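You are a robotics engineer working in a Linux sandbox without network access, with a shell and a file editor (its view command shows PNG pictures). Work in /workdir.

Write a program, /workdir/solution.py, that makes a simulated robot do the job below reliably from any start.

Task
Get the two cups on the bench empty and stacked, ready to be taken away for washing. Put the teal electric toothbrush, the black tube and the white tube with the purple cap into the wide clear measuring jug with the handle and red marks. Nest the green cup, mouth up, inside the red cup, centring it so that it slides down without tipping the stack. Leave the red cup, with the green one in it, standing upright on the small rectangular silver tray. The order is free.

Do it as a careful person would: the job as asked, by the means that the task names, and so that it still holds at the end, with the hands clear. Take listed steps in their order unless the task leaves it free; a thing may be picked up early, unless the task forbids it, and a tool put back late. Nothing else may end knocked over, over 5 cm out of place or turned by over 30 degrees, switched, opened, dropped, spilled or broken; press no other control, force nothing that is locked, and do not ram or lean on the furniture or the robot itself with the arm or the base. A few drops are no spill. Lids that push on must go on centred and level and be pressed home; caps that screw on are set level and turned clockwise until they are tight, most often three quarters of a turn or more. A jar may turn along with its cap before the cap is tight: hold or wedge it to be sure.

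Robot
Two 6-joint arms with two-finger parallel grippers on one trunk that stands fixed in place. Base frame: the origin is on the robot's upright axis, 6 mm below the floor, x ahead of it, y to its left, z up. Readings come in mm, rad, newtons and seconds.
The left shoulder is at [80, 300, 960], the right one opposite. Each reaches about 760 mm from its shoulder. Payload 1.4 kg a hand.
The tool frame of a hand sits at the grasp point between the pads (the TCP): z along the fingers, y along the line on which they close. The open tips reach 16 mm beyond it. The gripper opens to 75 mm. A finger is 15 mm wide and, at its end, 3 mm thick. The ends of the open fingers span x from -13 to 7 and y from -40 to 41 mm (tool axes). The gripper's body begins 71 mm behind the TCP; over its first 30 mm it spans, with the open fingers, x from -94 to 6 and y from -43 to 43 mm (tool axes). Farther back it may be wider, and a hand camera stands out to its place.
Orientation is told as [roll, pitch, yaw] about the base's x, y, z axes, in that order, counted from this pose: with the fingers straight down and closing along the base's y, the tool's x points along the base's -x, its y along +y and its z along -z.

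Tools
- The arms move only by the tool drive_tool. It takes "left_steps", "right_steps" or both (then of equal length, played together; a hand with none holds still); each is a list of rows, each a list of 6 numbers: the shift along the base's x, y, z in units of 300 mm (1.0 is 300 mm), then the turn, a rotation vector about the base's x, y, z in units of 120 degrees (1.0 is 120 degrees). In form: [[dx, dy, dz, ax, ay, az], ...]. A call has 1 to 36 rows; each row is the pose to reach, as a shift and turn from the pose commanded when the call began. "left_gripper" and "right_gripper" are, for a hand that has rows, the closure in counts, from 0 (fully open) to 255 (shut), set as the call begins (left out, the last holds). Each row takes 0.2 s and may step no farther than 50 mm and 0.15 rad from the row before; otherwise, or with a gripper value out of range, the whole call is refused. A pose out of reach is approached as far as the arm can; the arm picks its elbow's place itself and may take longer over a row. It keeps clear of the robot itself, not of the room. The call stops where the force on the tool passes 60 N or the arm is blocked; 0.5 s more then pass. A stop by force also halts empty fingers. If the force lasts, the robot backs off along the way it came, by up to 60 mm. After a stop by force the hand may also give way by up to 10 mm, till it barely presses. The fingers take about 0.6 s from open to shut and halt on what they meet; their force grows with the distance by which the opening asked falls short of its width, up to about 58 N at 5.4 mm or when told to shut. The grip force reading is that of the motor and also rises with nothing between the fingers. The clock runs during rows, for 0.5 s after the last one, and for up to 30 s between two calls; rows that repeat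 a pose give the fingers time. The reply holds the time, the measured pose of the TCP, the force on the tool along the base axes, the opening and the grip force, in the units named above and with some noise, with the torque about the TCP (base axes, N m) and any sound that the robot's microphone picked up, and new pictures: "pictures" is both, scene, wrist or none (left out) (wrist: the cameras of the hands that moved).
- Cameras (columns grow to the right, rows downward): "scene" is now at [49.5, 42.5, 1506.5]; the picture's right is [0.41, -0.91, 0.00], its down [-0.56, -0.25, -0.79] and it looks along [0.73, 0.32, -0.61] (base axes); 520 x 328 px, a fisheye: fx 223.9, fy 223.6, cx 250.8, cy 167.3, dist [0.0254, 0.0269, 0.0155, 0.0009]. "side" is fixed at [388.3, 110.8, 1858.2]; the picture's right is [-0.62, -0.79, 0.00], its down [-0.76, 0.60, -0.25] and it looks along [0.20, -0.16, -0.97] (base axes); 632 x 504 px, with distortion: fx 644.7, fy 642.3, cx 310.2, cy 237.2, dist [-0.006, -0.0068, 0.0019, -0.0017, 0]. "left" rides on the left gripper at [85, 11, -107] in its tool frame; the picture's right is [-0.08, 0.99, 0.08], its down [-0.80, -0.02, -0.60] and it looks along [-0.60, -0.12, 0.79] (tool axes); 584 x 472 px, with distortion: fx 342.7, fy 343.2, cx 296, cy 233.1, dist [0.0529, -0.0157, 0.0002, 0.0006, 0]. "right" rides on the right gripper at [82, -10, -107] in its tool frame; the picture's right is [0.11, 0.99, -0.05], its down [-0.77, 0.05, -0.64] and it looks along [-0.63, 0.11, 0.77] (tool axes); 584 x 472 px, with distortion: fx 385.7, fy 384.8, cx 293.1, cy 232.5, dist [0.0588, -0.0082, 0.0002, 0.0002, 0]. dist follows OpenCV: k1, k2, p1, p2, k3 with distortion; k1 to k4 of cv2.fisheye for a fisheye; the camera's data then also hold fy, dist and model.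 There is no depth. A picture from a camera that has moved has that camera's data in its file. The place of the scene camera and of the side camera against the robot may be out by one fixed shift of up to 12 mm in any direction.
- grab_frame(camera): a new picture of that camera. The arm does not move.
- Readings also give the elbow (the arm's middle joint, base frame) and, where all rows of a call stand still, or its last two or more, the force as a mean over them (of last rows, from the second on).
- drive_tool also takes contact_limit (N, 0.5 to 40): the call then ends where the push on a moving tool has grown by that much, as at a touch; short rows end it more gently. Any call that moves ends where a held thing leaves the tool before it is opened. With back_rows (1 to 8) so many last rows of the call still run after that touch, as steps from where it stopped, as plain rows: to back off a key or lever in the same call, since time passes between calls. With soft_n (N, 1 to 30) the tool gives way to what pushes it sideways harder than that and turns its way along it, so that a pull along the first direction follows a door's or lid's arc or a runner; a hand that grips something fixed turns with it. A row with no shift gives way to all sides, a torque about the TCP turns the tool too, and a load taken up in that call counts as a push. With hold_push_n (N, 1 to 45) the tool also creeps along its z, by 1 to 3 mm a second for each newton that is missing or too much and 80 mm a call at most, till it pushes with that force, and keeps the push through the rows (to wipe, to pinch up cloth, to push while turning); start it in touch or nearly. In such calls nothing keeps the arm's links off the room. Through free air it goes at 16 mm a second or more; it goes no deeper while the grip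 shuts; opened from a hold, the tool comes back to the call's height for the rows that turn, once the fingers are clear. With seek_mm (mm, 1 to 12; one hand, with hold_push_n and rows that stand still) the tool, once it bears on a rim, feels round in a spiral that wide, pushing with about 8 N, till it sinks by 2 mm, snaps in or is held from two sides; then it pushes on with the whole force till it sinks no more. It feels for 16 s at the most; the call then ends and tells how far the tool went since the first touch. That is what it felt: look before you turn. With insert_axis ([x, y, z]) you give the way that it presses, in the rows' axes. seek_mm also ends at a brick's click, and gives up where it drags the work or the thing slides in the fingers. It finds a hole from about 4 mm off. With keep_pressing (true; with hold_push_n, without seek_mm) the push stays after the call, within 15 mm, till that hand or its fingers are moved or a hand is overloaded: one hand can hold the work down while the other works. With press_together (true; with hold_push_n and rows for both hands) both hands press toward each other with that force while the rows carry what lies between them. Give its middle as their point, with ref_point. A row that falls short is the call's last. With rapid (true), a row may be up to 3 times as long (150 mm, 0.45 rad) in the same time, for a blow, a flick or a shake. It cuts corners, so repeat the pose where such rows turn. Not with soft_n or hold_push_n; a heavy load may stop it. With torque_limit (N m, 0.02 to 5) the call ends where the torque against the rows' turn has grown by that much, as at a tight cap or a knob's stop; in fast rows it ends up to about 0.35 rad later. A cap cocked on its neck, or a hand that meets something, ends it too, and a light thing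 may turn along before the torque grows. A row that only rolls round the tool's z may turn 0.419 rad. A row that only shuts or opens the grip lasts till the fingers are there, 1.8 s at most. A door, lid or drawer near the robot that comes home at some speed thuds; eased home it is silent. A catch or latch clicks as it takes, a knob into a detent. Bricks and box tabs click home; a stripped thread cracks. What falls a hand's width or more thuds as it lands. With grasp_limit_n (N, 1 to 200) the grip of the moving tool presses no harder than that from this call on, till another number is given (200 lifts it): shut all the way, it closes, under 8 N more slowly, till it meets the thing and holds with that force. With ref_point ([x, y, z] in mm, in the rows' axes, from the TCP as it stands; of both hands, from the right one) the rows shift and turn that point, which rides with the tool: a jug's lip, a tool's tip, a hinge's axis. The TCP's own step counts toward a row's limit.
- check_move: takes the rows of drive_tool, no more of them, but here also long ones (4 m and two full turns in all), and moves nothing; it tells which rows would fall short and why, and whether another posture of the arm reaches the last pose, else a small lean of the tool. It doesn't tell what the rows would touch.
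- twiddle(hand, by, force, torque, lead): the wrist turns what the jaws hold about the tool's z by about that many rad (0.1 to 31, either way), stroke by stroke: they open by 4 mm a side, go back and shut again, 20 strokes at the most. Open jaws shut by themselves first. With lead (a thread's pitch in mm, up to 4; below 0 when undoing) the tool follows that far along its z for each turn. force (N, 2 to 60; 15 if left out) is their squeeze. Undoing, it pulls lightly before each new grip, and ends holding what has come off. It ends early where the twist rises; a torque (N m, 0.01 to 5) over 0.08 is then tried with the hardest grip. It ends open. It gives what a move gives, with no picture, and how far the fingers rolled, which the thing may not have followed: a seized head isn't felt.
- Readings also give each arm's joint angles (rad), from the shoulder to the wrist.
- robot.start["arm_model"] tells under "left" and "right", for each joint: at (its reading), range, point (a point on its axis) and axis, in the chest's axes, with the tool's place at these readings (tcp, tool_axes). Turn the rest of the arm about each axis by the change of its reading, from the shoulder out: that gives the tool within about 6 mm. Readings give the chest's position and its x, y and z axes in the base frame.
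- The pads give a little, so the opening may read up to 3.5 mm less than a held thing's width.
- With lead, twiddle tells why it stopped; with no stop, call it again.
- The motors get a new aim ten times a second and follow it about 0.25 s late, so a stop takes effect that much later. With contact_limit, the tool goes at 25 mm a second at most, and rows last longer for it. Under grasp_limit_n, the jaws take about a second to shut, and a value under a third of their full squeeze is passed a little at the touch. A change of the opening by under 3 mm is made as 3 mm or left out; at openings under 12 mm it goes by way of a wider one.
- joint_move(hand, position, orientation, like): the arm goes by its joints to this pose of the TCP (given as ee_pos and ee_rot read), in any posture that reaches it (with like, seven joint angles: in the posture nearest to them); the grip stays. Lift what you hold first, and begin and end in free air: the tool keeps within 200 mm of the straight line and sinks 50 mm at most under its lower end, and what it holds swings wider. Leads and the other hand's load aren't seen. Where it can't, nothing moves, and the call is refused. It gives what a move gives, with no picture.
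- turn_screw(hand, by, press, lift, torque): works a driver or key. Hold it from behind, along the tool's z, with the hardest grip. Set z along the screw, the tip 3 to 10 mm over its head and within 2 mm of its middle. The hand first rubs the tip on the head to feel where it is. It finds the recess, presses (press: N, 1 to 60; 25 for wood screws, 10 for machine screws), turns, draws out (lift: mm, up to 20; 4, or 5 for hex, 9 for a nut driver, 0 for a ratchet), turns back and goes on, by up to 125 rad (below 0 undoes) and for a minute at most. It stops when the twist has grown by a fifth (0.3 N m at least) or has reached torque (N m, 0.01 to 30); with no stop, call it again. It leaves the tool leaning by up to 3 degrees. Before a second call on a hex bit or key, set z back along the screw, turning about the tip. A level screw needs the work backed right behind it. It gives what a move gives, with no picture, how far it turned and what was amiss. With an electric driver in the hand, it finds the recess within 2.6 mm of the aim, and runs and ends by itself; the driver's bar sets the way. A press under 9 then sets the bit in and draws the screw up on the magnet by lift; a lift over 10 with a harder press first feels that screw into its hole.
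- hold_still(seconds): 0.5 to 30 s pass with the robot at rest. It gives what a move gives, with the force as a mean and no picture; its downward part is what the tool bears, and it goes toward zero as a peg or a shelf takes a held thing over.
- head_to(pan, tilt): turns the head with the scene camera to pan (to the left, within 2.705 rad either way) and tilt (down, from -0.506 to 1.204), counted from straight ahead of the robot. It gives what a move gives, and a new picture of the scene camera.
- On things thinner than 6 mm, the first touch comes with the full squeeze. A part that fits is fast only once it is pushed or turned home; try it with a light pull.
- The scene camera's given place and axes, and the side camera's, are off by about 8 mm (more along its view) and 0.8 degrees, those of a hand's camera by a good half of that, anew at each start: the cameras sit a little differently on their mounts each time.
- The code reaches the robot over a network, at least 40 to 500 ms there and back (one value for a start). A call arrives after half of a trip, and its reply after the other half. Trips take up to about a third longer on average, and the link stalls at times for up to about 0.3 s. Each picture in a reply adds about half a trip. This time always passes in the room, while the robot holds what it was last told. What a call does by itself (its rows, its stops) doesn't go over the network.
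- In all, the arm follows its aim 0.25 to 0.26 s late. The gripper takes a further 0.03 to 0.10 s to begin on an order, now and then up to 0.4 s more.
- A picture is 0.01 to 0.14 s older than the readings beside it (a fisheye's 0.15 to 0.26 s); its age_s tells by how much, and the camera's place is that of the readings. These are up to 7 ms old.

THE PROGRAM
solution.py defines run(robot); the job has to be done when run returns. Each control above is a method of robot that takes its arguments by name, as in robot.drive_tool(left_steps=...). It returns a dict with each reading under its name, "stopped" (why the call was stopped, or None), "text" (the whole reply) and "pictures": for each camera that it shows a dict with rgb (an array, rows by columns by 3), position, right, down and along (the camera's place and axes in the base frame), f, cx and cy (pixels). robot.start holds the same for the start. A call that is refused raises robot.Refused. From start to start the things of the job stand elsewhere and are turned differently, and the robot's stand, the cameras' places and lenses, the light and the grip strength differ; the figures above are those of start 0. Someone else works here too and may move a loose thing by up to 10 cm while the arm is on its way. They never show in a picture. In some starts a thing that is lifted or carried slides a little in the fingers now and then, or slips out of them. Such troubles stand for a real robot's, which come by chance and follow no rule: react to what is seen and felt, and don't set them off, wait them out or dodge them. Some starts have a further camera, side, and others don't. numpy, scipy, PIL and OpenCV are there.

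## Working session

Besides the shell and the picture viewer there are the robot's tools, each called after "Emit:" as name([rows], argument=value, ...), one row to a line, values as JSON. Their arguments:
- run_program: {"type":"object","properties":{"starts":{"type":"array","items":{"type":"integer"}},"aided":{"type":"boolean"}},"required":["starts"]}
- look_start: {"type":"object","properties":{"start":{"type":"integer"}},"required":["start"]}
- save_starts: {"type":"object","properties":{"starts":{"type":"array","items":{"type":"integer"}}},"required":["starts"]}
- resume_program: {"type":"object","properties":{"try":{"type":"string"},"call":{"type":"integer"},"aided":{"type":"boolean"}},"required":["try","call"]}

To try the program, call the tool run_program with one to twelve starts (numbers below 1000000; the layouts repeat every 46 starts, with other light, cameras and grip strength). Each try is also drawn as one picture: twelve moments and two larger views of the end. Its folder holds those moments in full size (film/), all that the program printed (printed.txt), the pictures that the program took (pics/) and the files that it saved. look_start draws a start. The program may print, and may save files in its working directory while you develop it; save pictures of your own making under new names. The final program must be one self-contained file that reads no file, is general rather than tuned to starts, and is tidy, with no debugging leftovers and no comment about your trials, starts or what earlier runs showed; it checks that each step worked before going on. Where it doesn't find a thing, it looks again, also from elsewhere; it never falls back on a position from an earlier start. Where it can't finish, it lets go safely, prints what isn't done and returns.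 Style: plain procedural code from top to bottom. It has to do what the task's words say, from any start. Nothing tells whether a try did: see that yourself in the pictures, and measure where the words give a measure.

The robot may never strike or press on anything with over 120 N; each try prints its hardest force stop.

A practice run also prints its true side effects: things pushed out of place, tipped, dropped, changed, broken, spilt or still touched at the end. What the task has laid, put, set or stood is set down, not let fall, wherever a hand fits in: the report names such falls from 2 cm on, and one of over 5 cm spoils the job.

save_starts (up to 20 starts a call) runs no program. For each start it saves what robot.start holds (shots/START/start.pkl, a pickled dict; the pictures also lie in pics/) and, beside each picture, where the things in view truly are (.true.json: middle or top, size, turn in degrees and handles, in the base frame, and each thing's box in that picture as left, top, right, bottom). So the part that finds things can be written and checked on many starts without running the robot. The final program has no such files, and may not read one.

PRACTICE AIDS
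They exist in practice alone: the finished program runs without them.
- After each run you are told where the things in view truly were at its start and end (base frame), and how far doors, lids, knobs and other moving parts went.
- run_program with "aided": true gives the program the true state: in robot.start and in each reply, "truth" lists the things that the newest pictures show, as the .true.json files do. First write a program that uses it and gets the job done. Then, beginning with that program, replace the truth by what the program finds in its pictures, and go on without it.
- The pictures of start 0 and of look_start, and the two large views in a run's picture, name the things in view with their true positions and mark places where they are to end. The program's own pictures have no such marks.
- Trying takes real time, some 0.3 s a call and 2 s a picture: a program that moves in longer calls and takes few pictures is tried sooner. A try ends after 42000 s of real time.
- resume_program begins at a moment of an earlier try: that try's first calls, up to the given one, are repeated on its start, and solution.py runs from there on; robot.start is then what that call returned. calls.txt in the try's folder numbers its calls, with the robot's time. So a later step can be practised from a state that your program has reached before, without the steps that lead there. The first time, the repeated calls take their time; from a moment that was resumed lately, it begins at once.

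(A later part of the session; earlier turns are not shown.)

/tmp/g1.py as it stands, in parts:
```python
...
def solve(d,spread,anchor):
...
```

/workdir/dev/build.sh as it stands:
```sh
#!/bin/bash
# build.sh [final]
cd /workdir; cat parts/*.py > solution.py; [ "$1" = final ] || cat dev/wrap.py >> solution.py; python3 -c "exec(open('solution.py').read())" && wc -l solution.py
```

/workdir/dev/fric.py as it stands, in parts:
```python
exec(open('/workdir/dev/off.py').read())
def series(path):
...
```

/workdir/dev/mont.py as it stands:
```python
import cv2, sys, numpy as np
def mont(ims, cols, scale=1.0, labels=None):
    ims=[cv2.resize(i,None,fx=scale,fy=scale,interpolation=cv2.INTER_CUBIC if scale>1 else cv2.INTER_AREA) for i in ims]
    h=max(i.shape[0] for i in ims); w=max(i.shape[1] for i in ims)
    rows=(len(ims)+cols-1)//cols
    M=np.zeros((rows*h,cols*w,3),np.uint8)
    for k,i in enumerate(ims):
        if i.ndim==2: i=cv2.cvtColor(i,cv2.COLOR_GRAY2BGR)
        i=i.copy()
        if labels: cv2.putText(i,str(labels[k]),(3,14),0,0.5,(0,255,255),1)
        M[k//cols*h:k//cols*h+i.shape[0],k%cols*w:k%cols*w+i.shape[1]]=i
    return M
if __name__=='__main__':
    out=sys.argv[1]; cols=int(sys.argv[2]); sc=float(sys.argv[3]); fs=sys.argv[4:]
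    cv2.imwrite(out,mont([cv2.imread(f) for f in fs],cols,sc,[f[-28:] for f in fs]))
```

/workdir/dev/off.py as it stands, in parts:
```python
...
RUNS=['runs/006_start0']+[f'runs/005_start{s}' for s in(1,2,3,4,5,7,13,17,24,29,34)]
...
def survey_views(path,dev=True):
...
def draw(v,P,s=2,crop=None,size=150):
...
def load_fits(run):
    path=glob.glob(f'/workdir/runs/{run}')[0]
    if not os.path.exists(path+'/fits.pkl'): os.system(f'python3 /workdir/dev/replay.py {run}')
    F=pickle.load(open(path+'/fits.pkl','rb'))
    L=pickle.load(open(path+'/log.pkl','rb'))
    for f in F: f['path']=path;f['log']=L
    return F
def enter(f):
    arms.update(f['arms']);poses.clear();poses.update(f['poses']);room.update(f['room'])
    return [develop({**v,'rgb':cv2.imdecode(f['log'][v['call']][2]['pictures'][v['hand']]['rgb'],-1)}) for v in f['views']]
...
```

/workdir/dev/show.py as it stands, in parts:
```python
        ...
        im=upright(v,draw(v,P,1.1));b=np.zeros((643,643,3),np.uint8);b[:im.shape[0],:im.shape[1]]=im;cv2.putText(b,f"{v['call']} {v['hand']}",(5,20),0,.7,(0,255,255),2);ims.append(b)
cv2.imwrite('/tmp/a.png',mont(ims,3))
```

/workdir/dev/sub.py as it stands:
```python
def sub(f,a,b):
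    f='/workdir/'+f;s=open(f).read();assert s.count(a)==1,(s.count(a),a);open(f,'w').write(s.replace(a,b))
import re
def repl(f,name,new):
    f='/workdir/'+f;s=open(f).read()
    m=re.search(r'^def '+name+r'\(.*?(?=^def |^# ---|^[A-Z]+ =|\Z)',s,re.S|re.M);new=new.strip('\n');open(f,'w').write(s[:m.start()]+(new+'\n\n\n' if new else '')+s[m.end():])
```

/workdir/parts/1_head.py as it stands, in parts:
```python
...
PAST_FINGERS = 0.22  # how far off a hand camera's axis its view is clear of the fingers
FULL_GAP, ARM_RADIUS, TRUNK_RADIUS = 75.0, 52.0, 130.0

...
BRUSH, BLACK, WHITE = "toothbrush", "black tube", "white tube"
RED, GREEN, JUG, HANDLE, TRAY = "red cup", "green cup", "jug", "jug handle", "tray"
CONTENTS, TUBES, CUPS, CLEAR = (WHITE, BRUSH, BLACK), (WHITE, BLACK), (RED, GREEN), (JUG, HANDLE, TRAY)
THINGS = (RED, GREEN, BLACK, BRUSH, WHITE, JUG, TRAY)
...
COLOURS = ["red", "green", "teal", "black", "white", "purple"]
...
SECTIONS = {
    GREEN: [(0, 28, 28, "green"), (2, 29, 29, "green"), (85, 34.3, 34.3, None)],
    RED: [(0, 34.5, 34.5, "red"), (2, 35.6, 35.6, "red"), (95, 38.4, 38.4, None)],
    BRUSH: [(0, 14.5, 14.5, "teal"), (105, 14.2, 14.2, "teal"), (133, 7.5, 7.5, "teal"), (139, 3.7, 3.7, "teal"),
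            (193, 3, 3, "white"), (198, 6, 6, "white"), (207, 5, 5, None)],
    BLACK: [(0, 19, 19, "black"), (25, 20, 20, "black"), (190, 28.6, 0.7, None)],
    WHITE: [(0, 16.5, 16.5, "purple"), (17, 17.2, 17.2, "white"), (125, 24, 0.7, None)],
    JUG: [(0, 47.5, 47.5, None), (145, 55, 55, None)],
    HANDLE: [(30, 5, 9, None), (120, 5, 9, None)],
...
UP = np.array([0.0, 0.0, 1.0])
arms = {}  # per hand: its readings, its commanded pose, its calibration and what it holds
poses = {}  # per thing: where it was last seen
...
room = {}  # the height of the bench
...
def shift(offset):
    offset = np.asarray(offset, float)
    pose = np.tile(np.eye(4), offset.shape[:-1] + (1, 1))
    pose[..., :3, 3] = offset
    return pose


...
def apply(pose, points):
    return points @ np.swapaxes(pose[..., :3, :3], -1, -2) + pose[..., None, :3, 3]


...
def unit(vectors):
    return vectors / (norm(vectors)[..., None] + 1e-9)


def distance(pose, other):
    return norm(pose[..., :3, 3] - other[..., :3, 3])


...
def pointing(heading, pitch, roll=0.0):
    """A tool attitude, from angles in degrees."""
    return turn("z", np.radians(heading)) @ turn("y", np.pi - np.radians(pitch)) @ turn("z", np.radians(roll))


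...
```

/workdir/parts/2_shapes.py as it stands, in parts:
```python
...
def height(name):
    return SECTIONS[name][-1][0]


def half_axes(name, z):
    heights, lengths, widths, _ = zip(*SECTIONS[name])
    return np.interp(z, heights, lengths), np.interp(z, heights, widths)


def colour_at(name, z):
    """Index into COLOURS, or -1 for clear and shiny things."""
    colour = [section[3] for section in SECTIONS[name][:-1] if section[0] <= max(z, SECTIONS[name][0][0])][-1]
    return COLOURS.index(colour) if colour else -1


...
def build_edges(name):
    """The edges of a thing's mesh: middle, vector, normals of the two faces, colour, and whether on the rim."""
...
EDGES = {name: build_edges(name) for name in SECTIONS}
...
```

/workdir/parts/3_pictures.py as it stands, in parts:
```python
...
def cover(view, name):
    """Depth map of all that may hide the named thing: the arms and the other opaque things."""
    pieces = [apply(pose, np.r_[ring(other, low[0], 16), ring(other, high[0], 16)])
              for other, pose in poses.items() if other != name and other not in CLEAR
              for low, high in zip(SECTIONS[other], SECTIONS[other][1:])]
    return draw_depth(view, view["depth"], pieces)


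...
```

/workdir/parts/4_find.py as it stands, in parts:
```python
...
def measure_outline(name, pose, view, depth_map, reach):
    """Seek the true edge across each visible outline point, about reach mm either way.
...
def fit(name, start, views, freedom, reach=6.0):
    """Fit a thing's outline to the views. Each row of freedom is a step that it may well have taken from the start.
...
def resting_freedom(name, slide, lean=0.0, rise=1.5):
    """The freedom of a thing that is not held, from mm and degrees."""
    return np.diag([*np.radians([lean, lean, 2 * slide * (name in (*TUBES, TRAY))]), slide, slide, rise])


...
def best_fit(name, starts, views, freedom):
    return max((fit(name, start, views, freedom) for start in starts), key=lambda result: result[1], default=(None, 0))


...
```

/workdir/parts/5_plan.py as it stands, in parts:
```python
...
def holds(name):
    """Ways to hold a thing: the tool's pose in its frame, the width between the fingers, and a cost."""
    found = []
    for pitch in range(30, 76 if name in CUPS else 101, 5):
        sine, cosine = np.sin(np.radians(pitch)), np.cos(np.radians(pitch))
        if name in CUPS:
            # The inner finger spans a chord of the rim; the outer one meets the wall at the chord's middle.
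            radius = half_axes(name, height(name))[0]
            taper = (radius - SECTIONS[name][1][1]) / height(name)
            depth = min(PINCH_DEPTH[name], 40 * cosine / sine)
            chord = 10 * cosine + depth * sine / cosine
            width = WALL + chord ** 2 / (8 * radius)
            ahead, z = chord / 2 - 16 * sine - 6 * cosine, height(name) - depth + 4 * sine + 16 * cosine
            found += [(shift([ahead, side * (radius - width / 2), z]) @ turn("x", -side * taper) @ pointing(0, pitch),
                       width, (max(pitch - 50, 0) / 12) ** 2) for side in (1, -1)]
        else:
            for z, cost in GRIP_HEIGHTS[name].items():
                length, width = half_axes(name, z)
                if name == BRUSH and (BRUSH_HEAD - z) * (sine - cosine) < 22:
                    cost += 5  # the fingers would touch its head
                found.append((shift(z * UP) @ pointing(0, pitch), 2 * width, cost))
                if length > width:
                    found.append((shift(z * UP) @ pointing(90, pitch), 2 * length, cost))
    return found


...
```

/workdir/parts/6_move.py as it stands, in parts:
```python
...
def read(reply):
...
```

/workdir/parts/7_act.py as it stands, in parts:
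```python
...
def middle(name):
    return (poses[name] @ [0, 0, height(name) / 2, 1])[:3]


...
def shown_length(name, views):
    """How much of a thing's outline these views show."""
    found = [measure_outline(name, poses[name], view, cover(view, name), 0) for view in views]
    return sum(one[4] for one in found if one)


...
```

Emit:
run_program(starts=[0,1,2,3], aided=true)

```text
start 0: the program ran to its end; ended at 258 s after 66 calls; force stops 0; side effects: hair gel tube is still touched; picture: runs/013_start0/film.png
truly, at the start (base frame, mm): electric toothbrush middle [530.0, 22.0, 935.0], turned 86.0 degrees; measuring jug middle [641.0, -144.0, 899.0], turned -85.0 degrees; face wash tube middle [645.0, 42.0, 926.0], turned 109.0 degrees; hair gel tube middle [536.0, -134.0, 889.0], turned -33.0 degrees; rinse mug middle [530.0, 22.0, 869.0], turned 86.0 degrees; red cup middle [645.0, 42.0, 874.0], turned 109.0 degrees; jewellery tray middle [666.0, 211.0, 834.0], turned -29.0 degrees; gold bangle middle [567.0, 517.0, 831.0], turned 95.0 degrees; polish drawer middle [582.0, 515.0, 705.0], slid to 0.0 (shut 0.0, open 240.0); silver locket middle [560.0, 596.0, 832.0], turned 95.0 degrees; toothbrush head middle [538.0, 21.0, 1031.0], turned to 0.0 degrees (shut 0.0, open 360.0); roller drawer middle [663.0, -486.0, 705.0], slid to 0.0 (shut 0.0, open 240.0); water beaker middle [776.0, 353.0, 891.0], turned 95.0 degrees; wide middle drawer middle [622.0, 14.0, 723.0], slid to 0.0 (shut 0.0, open 240.0); lip pencil middle [531.0, 400.0, 522.0], turned -85.0 degrees; eye pencil middle [529.0, 421.0, 522.0], turned -86.0 degrees
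truly, at the end (base frame, mm): electric toothbrush middle [530.0, 22.0, 935.0], turned 86.0 degrees; measuring jug middle [641.0, -144.0, 899.0], turned -85.0 degrees; face wash tube middle [645.0, 42.0, 926.0], turned 109.0 degrees; hair gel tube middle [537.0, -133.0, 889.0], turned -33.0 degrees; rinse mug middle [530.0, 22.0, 869.0], turned 86.0 degrees; red cup middle [645.0, 42.0, 874.0], turned 109.0 degrees; jewellery tray middle [666.0, 211.0, 834.0], turned -29.0 degrees; toothbrush button middle [548.0, 20.0, 926.0], slid to -0.0 (shut 0.0, open 3.0); toothbrush head middle [538.0, 21.0, 1031.0], turned to 0.0 degrees (shut 0.0, open 360.0); lipstick cap middle [780.0, -31.0, 878.0], turned -92.0 degrees; red nail tips middle [786.0, -141.0, 840.0], turned -144.0 degrees; wide middle drawer middle [622.0, 14.0, 723.0], slid to 0.0 (shut 0.0, open 240.0); lipstick middle [780.0, -31.0, 860.0], turned -92.0 degrees; wax tin middle [868.0, 27.0, 859.0], turned -50.0 degrees; nail polish cap middle [812.0, -397.0, 881.0], turned -85.0 degrees; plum nail tips middle [869.0, -302.0, 840.0], turned -102.0 degrees
truly, parts that move: polish drawer slides from 0 (shut) to 240 (open) mm: 0 at the start, 0 to 0 on the way, 0 at the end; toothbrush head turns from 0 (shut) to 360 (open) degrees: 0 at the start, 0 to 0 on the way, 0 at the end; roller drawer slides from 0 (shut) to 240 (open) mm: 0 at the start, 0 to 0 on the way, 0 at the end; wide middle drawer slides from 0 (shut) to 240 (open) mm: 0 at the start, 0 to 0 on the way, 0 at the end; toothbrush button slides from 0 (shut) to 3 (open) mm: -0 at the start, -0 to -0 on the way, -0 at the end; hair dryer switch turns from 0 (shut) to 50 (open) degrees: -0 at the start, -0 to -0 on the way, -0 at the end
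CRASH Traceback (most recent call last): |   File "solution.py", line 1369, in run |     try: _run(_Robot(robot)) |          ~~~~^^^^^^^^^^^^^^^ |   File "solution.py", line 1302, in run |     if work(robot): |        ~~~~^^^^^^^ |   File "solution.py", line 1287, in work |     pick_up(robot, to_do[0], plan) |     ~~~~~~~^^^^^^^^^^^^^^^^^^^^^^^ |   File "solution.py", line 1216, in pick_up |     if not max(width - 25, EMPTY_GAP) < arm["gap"] < width + 15: |                            ^^^^^^^^^ | NameError: name 'EMPTY_GAP' is not defined |

start 1: the program ran to its end; ended at 251 s after 65 calls; force stops 0; side effects: hair gel tube is still touched; picture: runs/013_start1/film.png
truly, at the start (base frame, mm): electric toothbrush middle [533.0, 84.0, 920.0], turned 77.0 degrees; measuring jug middle [537.0, -179.0, 884.0], turned -174.0 degrees; face wash tube middle [661.0, 96.0, 912.0], turned 68.0 degrees; hair gel tube middle [567.0, 5.0, 874.0], turned -127.0 degrees; rinse mug middle [533.0, 84.0, 854.0], turned 77.0 degrees; red cup middle [661.0, 96.0, 859.0], turned 68.0 degrees; jewellery tray middle [545.0, 248.0, 820.0], turned -46.0 degrees; toothbrush button middle [550.0, 80.0, 912.0], slid to -0.0 (shut 0.0, open 3.0); gold bangle middle [626.0, 417.0, 817.0], turned 88.0 degrees; toothbrush head middle [540.0, 82.0, 1017.0], turned to 0.0 degrees (shut 0.0, open 360.0); silver locket middle [629.0, 496.0, 818.0], turned 88.0 degrees; polish drawer middle [641.0, 413.0, 690.0], slid to 0.0 (shut 0.0, open 240.0); wide middle drawer middle [618.0, -89.0, 708.0], slid to 0.0 (shut 0.0, open 240.0); lipstick cap middle [764.0, -215.0, 863.0], turned -92.0 degrees; lipstick middle [764.0, -215.0, 845.0], turned -92.0 degrees; red nail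 tips middle [785.0, -291.0, 825.0], turned -92.0 degrees
truly, at the end (base frame, mm): electric toothbrush middle [533.0, 84.0, 920.0], turned 77.0 degrees; measuring jug middle [591.0, -223.0, 884.0], turned -174.0 degrees; face wash tube middle [661.0, 96.0, 912.0], turned 68.0 degrees; hair gel tube middle [571.0, 2.0, 874.0], turned -127.0 degrees; rinse mug middle [533.0, 84.0, 854.0], turned 77.0 degrees; red cup middle [661.0, 96.0, 859.0], turned 68.0 degrees; jewellery tray middle [545.0, 248.0, 820.0], turned -46.0 degrees; toothbrush button middle [550.0, 80.0, 912.0], slid to -0.0 (shut 0.0, open 3.0); toothbrush head middle [540.0, 82.0, 1017.0], turned to 0.0 degrees (shut 0.0, open 360.0); wide middle drawer middle [618.0, -89.0, 708.0], slid to 0.0 (shut 0.0, open 240.0); lipstick cap middle [764.0, -215.0, 863.0], turned -92.0 degrees; hair dryer middle [877.0, 85.0, 847.0], turned -92.0 degrees; lipstick middle [764.0, -215.0, 845.0], turned -92.0 degrees; wax tin middle [835.0, -177.0, 845.0], turned -35.0 degrees; hair dryer switch middle [896.0, 117.0, 859.0], turned to -0.0 degrees (shut 0.0, open 50.0); red nail tips middle [785.0, -291.0, 825.0], turned -92.0 degrees
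truly, parts that move: toothbrush button slides from 0 (shut) to 3 (open) mm: -0 at the start, -0 to -0 on the way, -0 at the end; toothbrush head turns from 0 (shut) to 360 (open) degrees: 0 at the start, 0 to 0 on the way, 0 at the end; polish drawer slides from 0 (shut) to 240 (open) mm: 0 at the start, 0 to 0 on the way, 0 at the end; wide middle drawer slides from 0 (shut) to 240 (open) mm: 0 at the start, 0 to 0 on the way, 0 at the end; roller drawer slides from 0 (shut) to 240 (open) mm: 0 at the start, 0 to 0 on the way, 0 at the end; hair dryer switch turns from 0 (shut) to 50 (open) degrees: -0 at the start, -0 to -0 on the way, -0 at the end
CRASH Traceback (most recent call last): |   File "solution.py", line 1369, in run |     try: _run(_Robot(robot)) |          ~~~~^^^^^^^^^^^^^^^ |   File "solution.py", line 1302, in run |     if work(robot): |        ~~~~^^^^^^^ |   File "solution.py", line 1287, in work |     pick_up(robot, to_do[0], plan) |     ~~~~~~~^^^^^^^^^^^^^^^^^^^^^^^ |   File "solution.py", line 1216, in pick_up |     if not max(width - 25, EMPTY_GAP) < arm["gap"] < width + 15: |                            ^^^^^^^^^ | NameError: name 'EMPTY_GAP' is not defined |

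start 2: the program ran to its end; ended at 273 s after 66 calls; force stops 0; side effects: hair gel tube is still touched; picture: runs/013_start2/film.png
truly, at the start (base frame, mm): electric toothbrush middle [502.0, 14.0, 933.0], turned 98.0 degrees; measuring jug middle [581.0, -283.0, 897.0], turned -161.0 degrees; face wash tube middle [645.0, 17.0, 924.0], turned 77.0 degrees; hair gel tube middle [569.0, -102.0, 887.0], turned -32.0 degrees; rinse mug middle [502.0, 14.0, 867.0], turned 98.0 degrees; red cup middle [645.0, 17.0, 872.0], turned 77.0 degrees; jewellery tray middle [612.0, 220.0, 832.0], turned 159.0 degrees; gold bangle middle [544.0, 455.0, 829.0], turned 95.0 degrees; silver locket middle [537.0, 534.0, 830.0], turned 95.0 degrees; polish drawer middle [560.0, 453.0, 703.0], slid to 0.0 (shut 0.0, open 240.0); toothbrush button middle [519.0, 17.0, 924.0], slid to -0.0 (shut 0.0, open 3.0); hair roller middle [587.0, -490.0, 697.0], turned -80.0 degrees; toothbrush head middle [509.0, 16.0, 1029.0], turned to 0.0 degrees (shut 0.0, open 360.0); water beaker middle [752.0, 314.0, 890.0], turned 95.0 degrees; hair roller middle [583.0, -539.0, 697.0], turned -85.0 degrees; wide middle drawer middle [601.0, -47.0, 721.0], slid to 0.0 (shut 0.0, open 240.0)
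truly, at the end (base frame, mm): electric toothbrush middle [502.0, 14.0, 933.0], turned 98.0 degrees; measuring jug middle [581.0, -283.0, 897.0], turned -161.0 degrees; face wash tube middle [645.0, 17.0, 924.0], turned 77.0 degrees; hair gel tube middle [569.0, -102.0, 887.0], turned -32.0 degrees; rinse mug middle [502.0, 14.0, 867.0], turned 98.0 degrees; red cup middle [645.0, 17.0, 872.0], turned 77.0 degrees; jewellery tray middle [612.0, 220.0, 832.0], turned 159.0 degrees; toothbrush button middle [519.0, 17.0, 924.0], slid to -0.0 (shut 0.0, open 3.0); toothbrush head middle [509.0, 16.0, 1029.0], turned to 0.0 degrees (shut 0.0, open 360.0); lipstick cap middle [741.0, -120.0, 876.0], turned -76.0 degrees; lipstick middle [741.0, -120.0, 858.0], turned -76.0 degrees; wide middle drawer middle [601.0, -47.0, 721.0], slid to 0.0 (shut 0.0, open 240.0); red nail tips middle [754.0, -256.0, 838.0], turned -73.0 degrees; wax tin middle [837.0, -131.0, 857.0], turned -40.0 degrees; hair dryer middle [836.0, 158.0, 860.0], turned -85.0 degrees; plum nail tips middle [804.0, -366.0, 838.0], turned -85.0 degrees
truly, parts that move: polish drawer slides from 0 (shut) to 240 (open) mm: 0 at the start, 0 to 0 on the way, 0 at the end; toothbrush button slides from 0 (shut) to 3 (open) mm: -0 at the start, -0 to -0 on the way, -0 at the end; toothbrush head turns from 0 (shut) to 360 (open) degrees: 0 at the start, 0 to 0 on the way, 0 at the end; wide middle drawer slides from 0 (shut) to 240 (open) mm: 0 at the start, 0 to 0 on the way, 0 at the end; roller drawer slides from 0 (shut) to 240 (open) mm: 46.4 at the start, 46.4 to 46.4 on the way, 46.4 at the end
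CRASH Traceback (most recent call last): |   File "solution.py", line 1369, in run |     try: _run(_Robot(robot)) |          ~~~~^^^^^^^^^^^^^^^ |   File "solution.py", line 1302, in run |     if work(robot): |        ~~~~^^^^^^^ |   File "solution.py", line 1287, in work |     pick_up(robot, to_do[0], plan) |     ~~~~~~~^^^^^^^^^^^^^^^^^^^^^^^ |   File "solution.py", line 1216, in pick_up |     if not max(width - 25, EMPTY_GAP) < arm["gap"] < width + 15: |                            ^^^^^^^^^ | NameError: name 'EMPTY_GAP' is not defined |

start 3: the program ran to its end; ended at 268 s after 66 calls; force stops 0; side effects: hair gel tube is still touched; picture: runs/013_start3/film.png
truly, at the start (base frame, mm): electric toothbrush middle [519.0, 109.0, 928.0], turned 107.0 degrees; measuring jug middle [621.0, -77.0, 892.0], turned -89.0 degrees; face wash tube middle [631.0, 113.0, 919.0], turned 103.0 degrees; hair gel tube middle [508.0, 10.0, 882.0], turned -40.0 degrees; rinse mug middle [519.0, 109.0, 862.0], turned 107.0 degrees; red cup middle [631.0, 113.0, 867.0], turned 103.0 degrees; jewellery tray middle [627.0, 266.0, 827.0], turned 84.0 degrees; gold bangle middle [537.0, 505.0, 824.0], turned 97.0 degrees; toothbrush head middle [526.0, 112.0, 1024.0], turned to 0.0 degrees (shut 0.0, open 360.0); polish drawer middle [553.0, 504.0, 698.0], slid to 0.0 (shut 0.0, open 240.0); silver locket middle [528.0, 584.0, 825.0], turned 97.0 degrees; water beaker middle [740.0, 452.0, 885.0], turned 97.0 degrees; roller drawer middle [672.0, -494.0, 698.0], slid to 0.0 (shut 0.0, open 240.0); lipstick cap middle [758.0, -151.0, 871.0], turned -34.0 degrees; lipstick middle [758.0, -151.0, 853.0], turned -34.0 degrees; lip pencil middle [510.0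, 387.0, 515.0], turned -83.0 degrees
truly, at the end (base frame, mm): electric toothbrush middle [519.0, 109.0, 928.0], turned 107.0 degrees; measuring jug middle [621.0, -77.0, 892.0], turned -89.0 degrees; face wash tube middle [631.0, 113.0, 919.0], turned 103.0 degrees; hair gel tube middle [507.0, 10.0, 882.0], turned -40.0 degrees; rinse mug middle [519.0, 109.0, 862.0], turned 107.0 degrees; red cup middle [631.0, 113.0, 867.0], turned 103.0 degrees; jewellery tray middle [627.0, 266.0, 827.0], turned 84.0 degrees; toothbrush button middle [536.0, 115.0, 919.0], slid to -0.0 (shut 0.0, open 3.0); toothbrush head middle [526.0, 112.0, 1024.0], turned to 0.0 degrees (shut 0.0, open 360.0); wide middle drawer middle [611.0, 5.0, 716.0], slid to 0.0 (shut 0.0, open 240.0); wax tin middle [778.0, -28.0, 852.0], turned -77.0 degrees; lipstick cap middle [758.0, -151.0, 871.0], turned -34.0 degrees; lipstick middle [758.0, -151.0, 853.0], turned -34.0 degrees; red nail tips middle [809.0, -168.0, 833.0], turned -83.0 degrees; hair dryer middle [839.0, 218.0, 855.0], turned -83.0 degrees; hair dryer switch middle [852.0, 253.0, 867.0], turned to -0.0 degrees (shut 0.0, open 50.0)
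truly, parts that move: toothbrush head turns from 0 (shut) to 360 (open) degrees: 0 at the start, 0 to 0 on the way, 0 at the end; polish drawer slides from 0 (shut) to 240 (open) mm: 0 at the start, 0 to 0 on the way, 0 at the end; roller drawer slides from 0 (shut) to 240 (open) mm: 0 at the start, 0 to 0 on the way, 0 at the end; wide middle drawer slides from 0 (shut) to 240 (open) mm: 0 at the start, 0 to 0 on the way, 0 at the end; toothbrush button slides from 0 (shut) to 3 (open) mm: -0 at the start, -0 to -0 on the way, -0 at the end; hair dryer switch turns from 0 (shut) to 50 (open) degrees: -0 at the start, -0 to -0 on the way, -0 at the end
CRASH Traceback (most recent call last): |   File "solution.py", line 1369, in run |     try: _run(_Robot(robot)) |          ~~~~^^^^^^^^^^^^^^^ |   File "solution.py", line 1302, in run |     if work(robot): |        ~~~~^^^^^^^ |   File "solution.py", line 1287, in work |     pick_up(robot, to_do[0], plan) |     ~~~~~~~^^^^^^^^^^^^^^^^^^^^^^^ |   File "solution.py", line 1216, in pick_up |     if not max(width - 25, EMPTY_GAP) < arm["gap"] < width + 15: |                            ^^^^^^^^^ | NameError: name 'EMPTY_GAP' is not defined |
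```

```bash
cd /workdir && grep -c EMPTY_GAP parts/1_head.py; python3 - <<'E'
import sys;sys.path.insert(0,'dev')
from sub import *
if 'EMPTY_GAP' not in open('parts/1_head.py').read():
    sub('parts/1_head.py','FULL_GAP, ARM_RADIUS, TRUNK_RADIUS = 75.0, 52.0, 130.0','EMPTY_GAP, FULL_GAP, ARM_RADIUS, TRUNK_RADIUS = 1.0, 75.0, 52.0, 130.0')
E
cat > dev/lint.py <<'E'
import symtable,builtins,glob,re
src=''.join(open(f).read() for f in sorted(glob.glob('/workdir/parts/*.py')));g={};exec(src,g);used=set()
def walk(t):
    for s in t.get_symbols():
        if s.is_global() and s.is_referenced(): used.add(s.get_name())
    for c in t.get_children(): walk(c)
walk(symtable.symtable(src,'s','exec'))
print('undefined',[n for n in used if n not in g and not hasattr(builtins,n)],'unused',[n for n in g if n not in used and n[0]!='_' and n!='run'],'long',[i+1 for i,l in enumerate(src.split('\n')) if len(l)>120])
E
grep -q lint dev/build.sh || echo 'python3 dev/lint.py' >> dev/build.sh; dev/build.sh; cut -c1-170 runs/013_start1/trace.txt | head -50; grep -h "fit_resting white" runs/013_start[023]/trace.txt; python3 -c "
import pickle
L=pickle.load(open('runs/013_start1/log.pkl','rb'));p=None
for i,(n,kw,r) in enumerate(L):
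    for t in r.get('truth') or []:
        if t['name']=='measuring jug' and i>40: print(i,n[0],t['centre'][:2],r.get('right_ee_pos'),end=' | ')
"
```

```text
0
1374 solution.py
undefined ['name'] unused ['build_edges'] long [838, 1149]
50 [9] calibrate 3398
50 [19] best_fit red c [668.1 104.  850.6] tilt 0.0 err [ 7.1  8.  -8.4] ttilt 0 score 0.44 moved 25.8 views 18
50 [21] fit_resting red c [668.1 104.  850.6] tilt 0.0 err [ 7.1  8.  -8.4] ttilt 0 score 0.44 moved 1.6 views 18
50 [23] fit_resting green [542.5  90.8 846.6] tilt 0.0 err [ 9.5  6.8 -7.4] ttilt 0 score 0.37 moved 3.2 views 18
50 [26] fit_resting black [671.4 101.9 902.5] tilt 0.0 err [10.4  5.9 -9.5] ttilt 0 dyaw -0 score 0.56 moved 4.4 views 18
50 [28] fit_resting tooth [543.6  90.  914.5] tilt 0.0 err [10.6  6.  -5.5] ttilt 0 score 0.62 moved 3.1 views 18
50 [30] fit_resting white [574.7  11.7 870.1] tilt 0.0 err [ 7.7  6.7 -3.9] ttilt 0 dyaw 5 score 0.59 moved 4.8 views 18
50 [31] fit_resting jug [ 562.9 -168.3  877.7] tilt 0.0 err [12.   9.2 -6.3] ttilt 0 score 0.47 moved 3.9 views 18
50 [34] fit_resting tray [554.2 255.6 811.5] tilt 0.0 err [ 9.2  7.6 -8.5] ttilt 0 score 0.65 moved 7.4 views 18
50 [34] survey bench 803.1 gauge [ 8.3  7.4 -7.9]
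50 [68] plan_move ======== white tube right cost 9.4 width 4 [574.7  11.7 924.6] h50 p45 stop None
51 [68] set_fingers right 26 -> 26.2 F 0.1
53 [69] fit_resting jug [ 561.6 -166.8  877.6] tilt 0.0 err [2.4 3.3 1.5] ttilt 0 score 0.49 moved 2.0 views 1
58 [69] fit_resting red c [667.1 101.  851.9] tilt 0.0 err [-2.2 -2.4  0.8] ttilt 0 score 0.58 moved 3.4 views 3
58 [69] fit_resting green [543.1  87.7 848. ] tilt 0.0 err [ 1.8 -3.6  1.9] ttilt 0 score 0.39 moved 3.4 views 3
58 [69] fit_resting black [669.6  99.6 903.5] tilt 0.0 err [ 0.3 -3.8 -0.5] ttilt 0 dyaw 4 score 0.49 moved 3.1 views 3
58 [69] fit_resting tooth [543.5  86.1 915.3] tilt 0.0 err [ 2.2 -5.3  3.2] ttilt 0 score 0.61 moved 4.0 views 3
58 [69] fit_resting white [576.1   8.4 870.2] tilt 0.0 err [ 0.8 -3.9  4.1] ttilt 0 dyaw 3 score 0.46 moved 3.6 views 3
58 [69] fit_resting jug [ 564.9 -167.4  877.4] tilt 0.0 err [-48.4  46.7   1.3] ttilt 0 score 0.20 moved 2.2 views 3
62 [69] fit_resting red c [668.5 101.6 851.7] tilt 0.0 err [-0.8 -1.8  0.6] ttilt 0 score 0.46 moved 2.7 views 2
62 [69] fit_resting green [545.   88.3 848.2] tilt 0.0 err [ 3.7 -3.1  2.1] ttilt 0 score 0.39 moved 3.8 views 2
62 [70] fit_resting white [577.3   7.7 871. ] tilt 0.0 err [ 2.  -4.7  4.9] ttilt 0 dyaw 6 score 0.39 moved 1.6 views 2
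65 [70] set_fingers right 0 -> 10.0 F 16.3
CRASH Traceback (most recent call last): |   File "solution.py", line 1369, in run |     try: _run(_Robot(robot)) |          ~~~~^^^^^^^^^^^^^^^ |   File "solution.py", l
50 [32] fit_resting white [ 533.8 -133.4  883.8] tilt 0.0 err [-2.2  0.6 -5.2] ttilt 0 dyaw -1 score 0.54 moved 6.0 views 18
60 [64] fit_resting white [ 532.2 -130.8  885.5] tilt 0.0 err [-2.4  4.8  5.3] ttilt 0 dyaw 5 score 0.50 moved 3.5 views 3
63 [64] fit_resting white [ 528.9 -129.   891.6] tilt 0.0 err [-5.7  6.7 11.4] ttilt 0 dyaw 1 score 0.47 moved 7.1 views 2
50 [34] fit_resting white [ 561.3 -108.3  878. ] tilt 0.0 err [-7.7 -6.3 -9. ] ttilt 0 dyaw -1 score 0.50 moved 7.7 views 18
58 [62] fit_resting white [ 560.7 -109.5  879. ] tilt 0.0 err [-2.6 -0.7  3.6] ttilt 0 dyaw -14 score 0.46 moved 1.7 views 3
63 [62] fit_resting white [ 562.8 -107.3  877.4] tilt 0.0 err [-0.4  1.6  2. ] ttilt 0 dyaw -18 score 0.50 moved 3.5 views 2
50 [31] fit_resting white [511.   11.9 876.9] tilt 0.0 err [ 3.   1.9 -5.1] ttilt 0 dyaw -3 score 0.59 moved 6.0 views 18
59 [67] fit_resting white [513.4  13.6 875.7] tilt 0.0 err [0.9 1.2 2.9] ttilt 0 dyaw 4 score 0.37 moved 3.2 views 3
62 [67] fit_resting white [513.8  13.8 880. ] tilt 0.0 err [1.3 1.4 7.2] ttilt 0 dyaw 1 score 0.37 moved 4.3 views 2
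41 d [537.0, -179.0] [329.9, -20.8, 1001.8] | 42 g [537.0, -179.0] None | 43 d [537.0, -179.0] [309.7, -59.7, 1008.9] | 44 d [537.0, -179.0] [309.7, -59.7, 1008.9] | 45 g [537.0, -179.0] None | 46 d [537.0, -179.0] [349.9, -79.4, 1049.5] | 47 g [537.0, -179.0] None | 48 d [537.0, -179.0] [389.1, -70.9, 1110.0] | 49 g [537.0, -179.0] None | 50 d [537.0, -179.0] [363.2, -289.6, 1086.6] | 51 d [537.0, -179.0] [362.5, -289.7, 1086.1] | 52 d [537.0, -179.0] [362.5, -289.7, 1086.1] | 53 g [537.0, -179.0] None | 54 d [591.0, -223.0] [537.2, -27.4, 969.7] | 55 g [591.0, -223.0] None | 56 d [591.0, -223.0] [537.2, -27.4, 969.7] | 57 g [591.0, -223.0] None | 58 g [591.0, -223.0] None | 59 d [591.0, -223.0] [553.5, -13.5, 947.6] | 60 d [591.0, -223.0] [555.3, -13.2, 946.7] | 61 g [591.0, -223.0] None | 62 g [591.0, -223.0] None | 63 d [591.0, -223.0] [568.2, 1.0, 929.6] | 64 d [591.0, -223.0] [569.6, 0.3, 926.3] | 65 d [591.0, -223.0] [571.0, 1.4, 926.3] | 
```

```bash
cd /workdir && cat > dev/zoom.py <<'E'
"""zoom.py NAME RUN:call ...: close-ups of a thing's fit (cyan) and truth (yellow)"""
exec(open('/workdir/dev/off.py').read())
name=[n for n in THINGS if n.startswith(sys.argv[1])][0];ims=[]
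for a in sys.argv[2:]:
    run,c=a.split(':');f=[f for f in load_fits(run) if f['call']==int(c) and f['name']==name][-1];V=enter(f);poses[name]=f['pose']
    if len(V)>6: V=sorted(V,key=lambda v:-shown_length(name,[v])/distance(v['pose'],f['pose']))[:3]
    for v in V:
        im=draw(v,{name:f['pose']},2,middle(name),height(name)*1.35);cv2.putText(im,f"{a} {v['call']} {v['hand']}",(5,20),0,.6,(0,255,255),2);ims.append(cv2.resize(im,(380,380),interpolation=cv2.INTER_AREA))
cv2.imwrite('/tmp/a.png',mont(ims,4))
E
python3 dev/zoom.py white 013_start0:50 013_start0:60 013_start0:63 013_start1:62 013_start2:63
```

```text
/workdir/runs/013_start0 67 67 16
/workdir/runs/013_start1 66 66 18
/workdir/runs/013_start2 67 67 22
```

View /tmp/a.png

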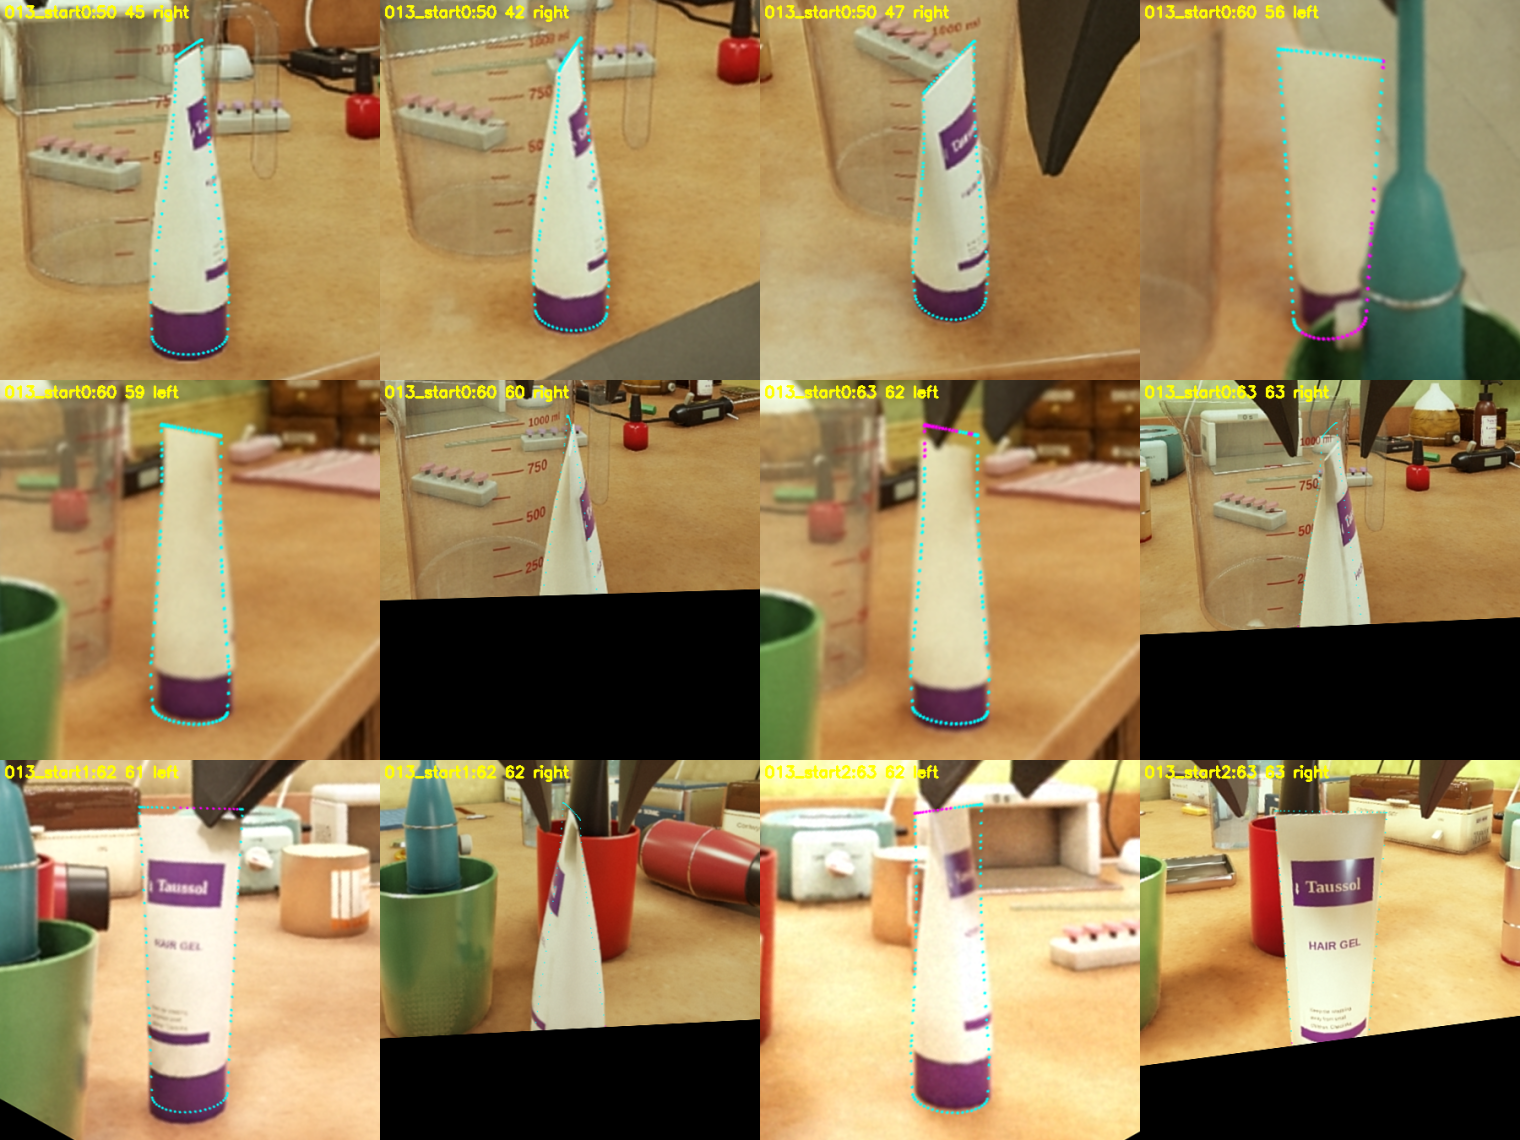

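```bash
cd /workdir && cat > dev/shape2.py <<'E'
exec(open('/workdir/dev/off.py').read())
KN={WHITE:[0,16.9,17,35,55,75,95,110,125],BLACK:[0,24.9,25,55,85,115,145,170,190],BRUSH:[0,50,85,105,120,133,139,165,193]}
for n,zs in KN.items():
    SECTIONS[n]=[(z,*half_axes(n,z),COLOURS[colour_at(n,z)] if z<height(n) else None) for z in zs]+[s for s in SECTIONS[n] if s[0]>zs[-1]];EDGES[n]=build_edges(n)
DATA=[]
for path in RUNS[:8]:
    V,P=survey_views(path);poses.update(P);room['bench']=P[RED][2,3]
    g=[]
    for n in CUPS:
        st=[shift([dx,dy,-8])@P[n] for dx in(-7,0,7) for dy in(-7,0,7)] if not g else [shift(g[0])@P[n]]
        g.append(best_fit(n,st,V,resting_freedom(n,10,rise=10))[0][:3,3]-P[n][:3,3])
    g=np.mean(g,0);P={n:shift(g)@p for n,p in P.items()};DATA.append((V,P,{h:dict(a) for h,a in arms.items()}));print(path,g,flush=True)
for it in range(5):
    for n,zs in KN.items():
        K=len(zs);M=np.eye(2*K)*3;b=np.zeros(2*K);dz=[];sc=[]
        for V,P,A in DATA:
            poses.update(P);arms.update(A)
            p,s=fit(n,P[n],V,resting_freedom(n,5,rise=5),4);dz.append(p[2,3]-P[n][2,3]);sc.append(s)
            if it<3: p,s=fit(n,P[n],V,resting_freedom(n,5,rise=0),4)
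            for v in V:
                if distance(v['pose'],p)>420 or shown_length(n,[v])<150: continue
                right=v['pose'][:3,2];right=np.cross(right,UP)
                q=fit(n,p,[v],np.array([np.r_[0,0,0,unit(right)*10]]),3)[0]
                f=measure_outline(n,q,v,cover(v,n),2.0 if it<3 else 1.2)
                if not f: continue
                pts=apply(np.linalg.inv(q),f[0]);nr=f[1]@q[:3,:3];L,W=half_axes(n,pts[:,2])
                B=np.array([np.interp(pts[:,2],zs,e) for e in np.eye(K)]).T
                a,c=B*(pts[:,0]/L*nr[:,0])[:,None],B*(pts[:,1]/W*nr[:,1])[:,None]
                J=np.c_[a,c] if n!=BRUSH else np.c_[a+c,0*c]
                M+=J.T*f[3]@J;b+=J.T*f[3]@f[2]
        d=np.linalg.solve(M,b).reshape(2,K)*1.2
        if n==BRUSH: d[1]=d[0]
        SECTIONS[n][:K]=[(z,round(float(l+d[0,k]),1),round(float(max(w+d[1,k],.4)),1),c) for k,(z,l,w,c) in enumerate(SECTIONS[n][:K])];EDGES[n]=build_edges(n)
        print(it,n,'dz',np.round(dz,1),'score',np.mean(sc).round(3),[s[:3] for s in SECTIONS[n]] if it in(2,4) else '',flush=True)
E
timeout 570 python3 dev/shape2.py
```

```text
runs/006_start0 [-0.8 -3.  -7.8]
runs/005_start1 [ 7.3  7.1 -9.6]
runs/005_start2 [ -4.2  -6.1 -11.8]
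runs/005_start3 [  5.3   2.6 -10.1]
runs/005_start4 [  1.4   3.3 -10.9]
runs/005_start5 [-7.9  1.2 -5.5]
runs/005_start7 [-9.1  0.5 -2. ]
runs/005_start13 [  6.   -1.1 -15.6]
0 white tube dz [3.5 2.3 3.5 4.7 4.2 3.2 2.4 5.7] score 0.554 
0 black tube dz [-1.4 -1.  -2.1 -0.5 -1.   0.1 -1.  -1.7] score 0.612 
0 toothbrush dz [3.6 2.4 4.3 3.2 3.8 2.4 2.5 3.2] score 0.584 
1 white tube dz [2.5 1.4 1.7 3.  2.5 2.3 0.6 4.2] score 0.554 
1 black tube dz [-1.4 -1.1 -2.1 -0.5 -1.   0.2 -1.  -1.7] score 0.613 
1 toothbrush dz [ 0.6  0.6  1.7  1.5  1.1  0.5 -0.2  1.8] score 0.597 
2 white tube dz [1.2 1.1 1.  2.6 2.  0.4 0.6 3.6] score 0.502 [(0, 15.2, 15.3), (16.9, 17.2, 17.2), (17, 15.9, 16.2), (35, 17.8, 17.2), (55, 19.0, 15.4), (75, 20.5, 12.6), (95, 22.2, 8.8), (110, 23.2, 4.7), (125, 24.2, 3.9)]
2 black tube dz [-1.4 -1.1 -2.1 -0.5 -1.   0.2 -1.  -1.7] score 0.613 [(0, 19.0, 19.0), (24.9, 20.0, 20.0), (25, 20.0, 20.0), (55, 21.6, 16.5), (85, 23.1, 13.0), (115, 24.7, 9.5), (145, 26.3, 6.0), (170, 27.6, 3.0), (190, 28.6, 0.7)]
2 toothbrush dz [ 0.6  0.6  1.7  1.5  1.1  0.5 -0.2  1.8] score 0.596 [(0, 14.5, 14.5), (50, 15.1, 15.1), (85, 14.5, 14.5), (105, 14.0, 14.0), (120, 12.0, 12.0), (133, 9.2, 9.2), (139, 4.7, 4.7), (165, 3.5, 3.5), (193, 4.2, 4.2), (198, 6, 6), (207, 5, 5)]
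3 white tube dz [ 0.8  0.9  0.7  2.3  1.7 -0.1  0.4  3.4] score 0.501 
3 black tube dz [-1.4 -1.1 -2.1 -0.5 -1.   0.2 -1.  -1.7] score 0.613 
3 toothbrush dz [ 0.6  0.6  1.7  1.5  1.1  0.5 -0.2  1.8] score 0.595 
4 white tube dz [1.  1.  1.  2.5 1.9 0.1 0.5 3.6] score 0.509 [(0, 15.7, 15.7), (16.9, 17.0, 16.9), (17, 16.3, 17.2), (35, 17.8, 17.0), (55, 19.1, 15.4), (75, 20.6, 12.5), (95, 22.2, 8.9), (110, 23.3, 5.0), (125, 24.6, 3.0)]
4 black tube dz [-1.4 -1.1 -2.1 -0.5 -1.   0.2 -1.  -1.7] score 0.613 [(0, 19.0, 19.0), (24.9, 20.0, 20.0), (25, 20.0, 20.0), (55, 21.6, 16.5), (85, 23.1, 13.0), (115, 24.7, 9.5), (145, 26.3, 6.0), (170, 27.6, 3.0), (190, 28.6, 0.7)]
4 toothbrush dz [ 0.9  0.8  1.9  1.7  1.4  0.7 -0.   2. ] score 0.598 [(0, 14.5, 14.5), (50, 15.6, 15.6), (85, 14.4, 14.4), (105, 14.0, 14.0), (120, 11.9, 11.9), (133, 8.9, 8.9), (139, 4.5, 4.5), (165, 3.5, 3.5), (193, 4.1, 4.1), (198, 6, 6), (207, 5, 5)]
```

```bash
cd /workdir && python3 - <<'E'
import sys;sys.path.insert(0,'dev')
from sub import *
sub('parts/1_head.py','''    BRUSH: [(0, 14.5, 14.5, "teal"), (105, 14.2, 14.2, "teal"), (133, 7.5, 7.5, "teal"), (139, 3.7, 3.7, "teal"),
            (193, 3, 3, "white"), (198, 6, 6, "white"), (207, 5, 5, None)],
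    BLACK: [(0, 19, 19, "black"), (25, 20, 20, "black"), (190, 28.6, 0.7, None)],
    WHITE: [(0, 16.5, 16.5, "purple"), (17, 17.2, 17.2, "white"), (125, 24, 0.7, None)],
''','''    BRUSH: [(0, 14.5, 14.5, "teal"), (108, 14.2, 14.2, "teal"), (134, 8.7, 8.7, "teal"), (141, 4, 4, "teal"),
            (193, 3.3, 3.3, "white"), (198, 6, 6, "white"), (207, 5, 5, None)],
    BLACK: [(0, 19, 19, "black"), (25, 20, 20, "black"), (80, 22.9, 17.8, "black"), (120, 25, 13.6, "black"),
            (155, 26.8, 8, "black"), (190, 28.6, 0.7, None)],
    WHITE: [(0, 16, 16, "purple"), (17, 17, 17, "white"), (40, 18, 16.8, "white"), (70, 20.2, 13.4, "white"),
            (100, 22.5, 7.8, "white"), (125, 24.3, 0.7, None)],
''')
sub('dev/shape2.py','KN={WHITE:[0,16.9,17,35,55,75,95,110,125],BLACK:[0,24.9,25,55,85,115,145,170,190],BRUSH:[0,50,85,105,120,133,139,165,193]}','KN={n:[s[0] for s in SECTIONS[n] if s[0]<195] for n in CONTENTS}')
sub('dev/shape2.py','>420','>(560 if n==BLACK else 420)')
sub('parts/5_plan.py','''found.append((shift(z * UP) @ pointing(0, pitch), 2 * width, cost))''','''at_tips = half_axes(name, z - 16 * max(cosine, 0) - 4 * sine)[1]
                found.append((shift(z * UP) @ pointing(0, pitch), 2 * at_tips, cost))''')
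E
timeout 570 python3 dev/shape2.py | tail -15
```

```text
0 white tube dz [2.4 2.3 2.6 4.  3.6 2.  2.  4.8] score 0.636 
0 toothbrush dz [ 0.6  0.6  1.7  1.4  1.1  0.4 -0.2  1.7] score 0.61 
0 black tube dz [-1.8 -1.6 -2.  -0.6 -1.2 -0.2 -1.5 -2. ] score 0.605 
1 white tube dz [1.  1.  1.  2.4 1.8 0.1 0.6 3.6] score 0.637 
1 toothbrush dz [ 0.2  0.3  1.3  1.1  0.7  0.1 -0.5  1.4] score 0.605 
1 black tube dz [-1.6 -1.2 -1.9 -0.4 -0.9 -1.  -1.1 -1.7] score 0.614 
2 white tube dz [ 0.8  0.8  0.8  2.1  1.6 -0.2  0.4  3.5] score 0.634 [(0, 15.3, 15.4), (17, 17.0, 17.3), (40, 17.9, 16.9), (70, 20.2, 13.7), (100, 22.5, 7.3), (125, 24.2, 3.8)]
2 toothbrush dz [ 0.3  0.4  1.4  1.2  0.8  0.2 -0.4  1.5] score 0.605 [(0, 16.1, 16.1), (108, 14.0, 14.0), (134, 9.1, 9.1), (141, 4.0, 4.0), (193, 3.8, 3.8), (198, 6, 6), (207, 5, 5)]
2 black tube dz [-1.5 -1.1 -2.  -0.4 -0.9 -1.  -1.  -1.6] score 0.618 [(0, 19.0, 19.0), (25, 20.0, 20.0), (80, 21.5, 16.2), (120, 24.2, 11.0), (155, 26.4, 6.2), (190, 28.7, 0.4)]
3 white tube dz [ 0.7  0.7  0.7  2.   1.5 -0.4  0.3  3.4] score 0.633 
3 toothbrush dz [ 0.3  0.4  1.4  1.2  0.8  0.2 -0.4  1.5] score 0.605 
3 black tube dz [-1.4 -1.  -2.  -0.4 -0.9 -0.9 -0.9 -1.6] score 0.62 
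4 white tube dz [ 0.9  1.   0.9  2.3  1.8 -0.1  0.5  3.6] score 0.636 [(0, 15.7, 15.7), (17, 16.9, 17.2), (40, 18.1, 16.9), (70, 20.2, 13.5), (100, 22.5, 7.5), (125, 24.4, 2.9)]
4 toothbrush dz [ 0.4  0.5  1.5  1.2  0.9  0.3 -0.4  1.5] score 0.607 [(0, 16.3, 16.3), (108, 14.0, 14.0), (134, 8.9, 8.9), (141, 4.0, 4.0), (193, 3.7, 3.7), (198, 6, 6), (207, 5, 5)]
4 black tube dz [-1.4 -1.  -2.  -0.4 -0.9 -1.  -0.9 -1.6] score 0.62 [(0, 19.0, 19.0), (25, 20.0, 20.0), (80, 21.5, 15.8), (120, 24.2, 10.5), (155, 26.3, 5.5), (190, 28.6, 0.9)]
```

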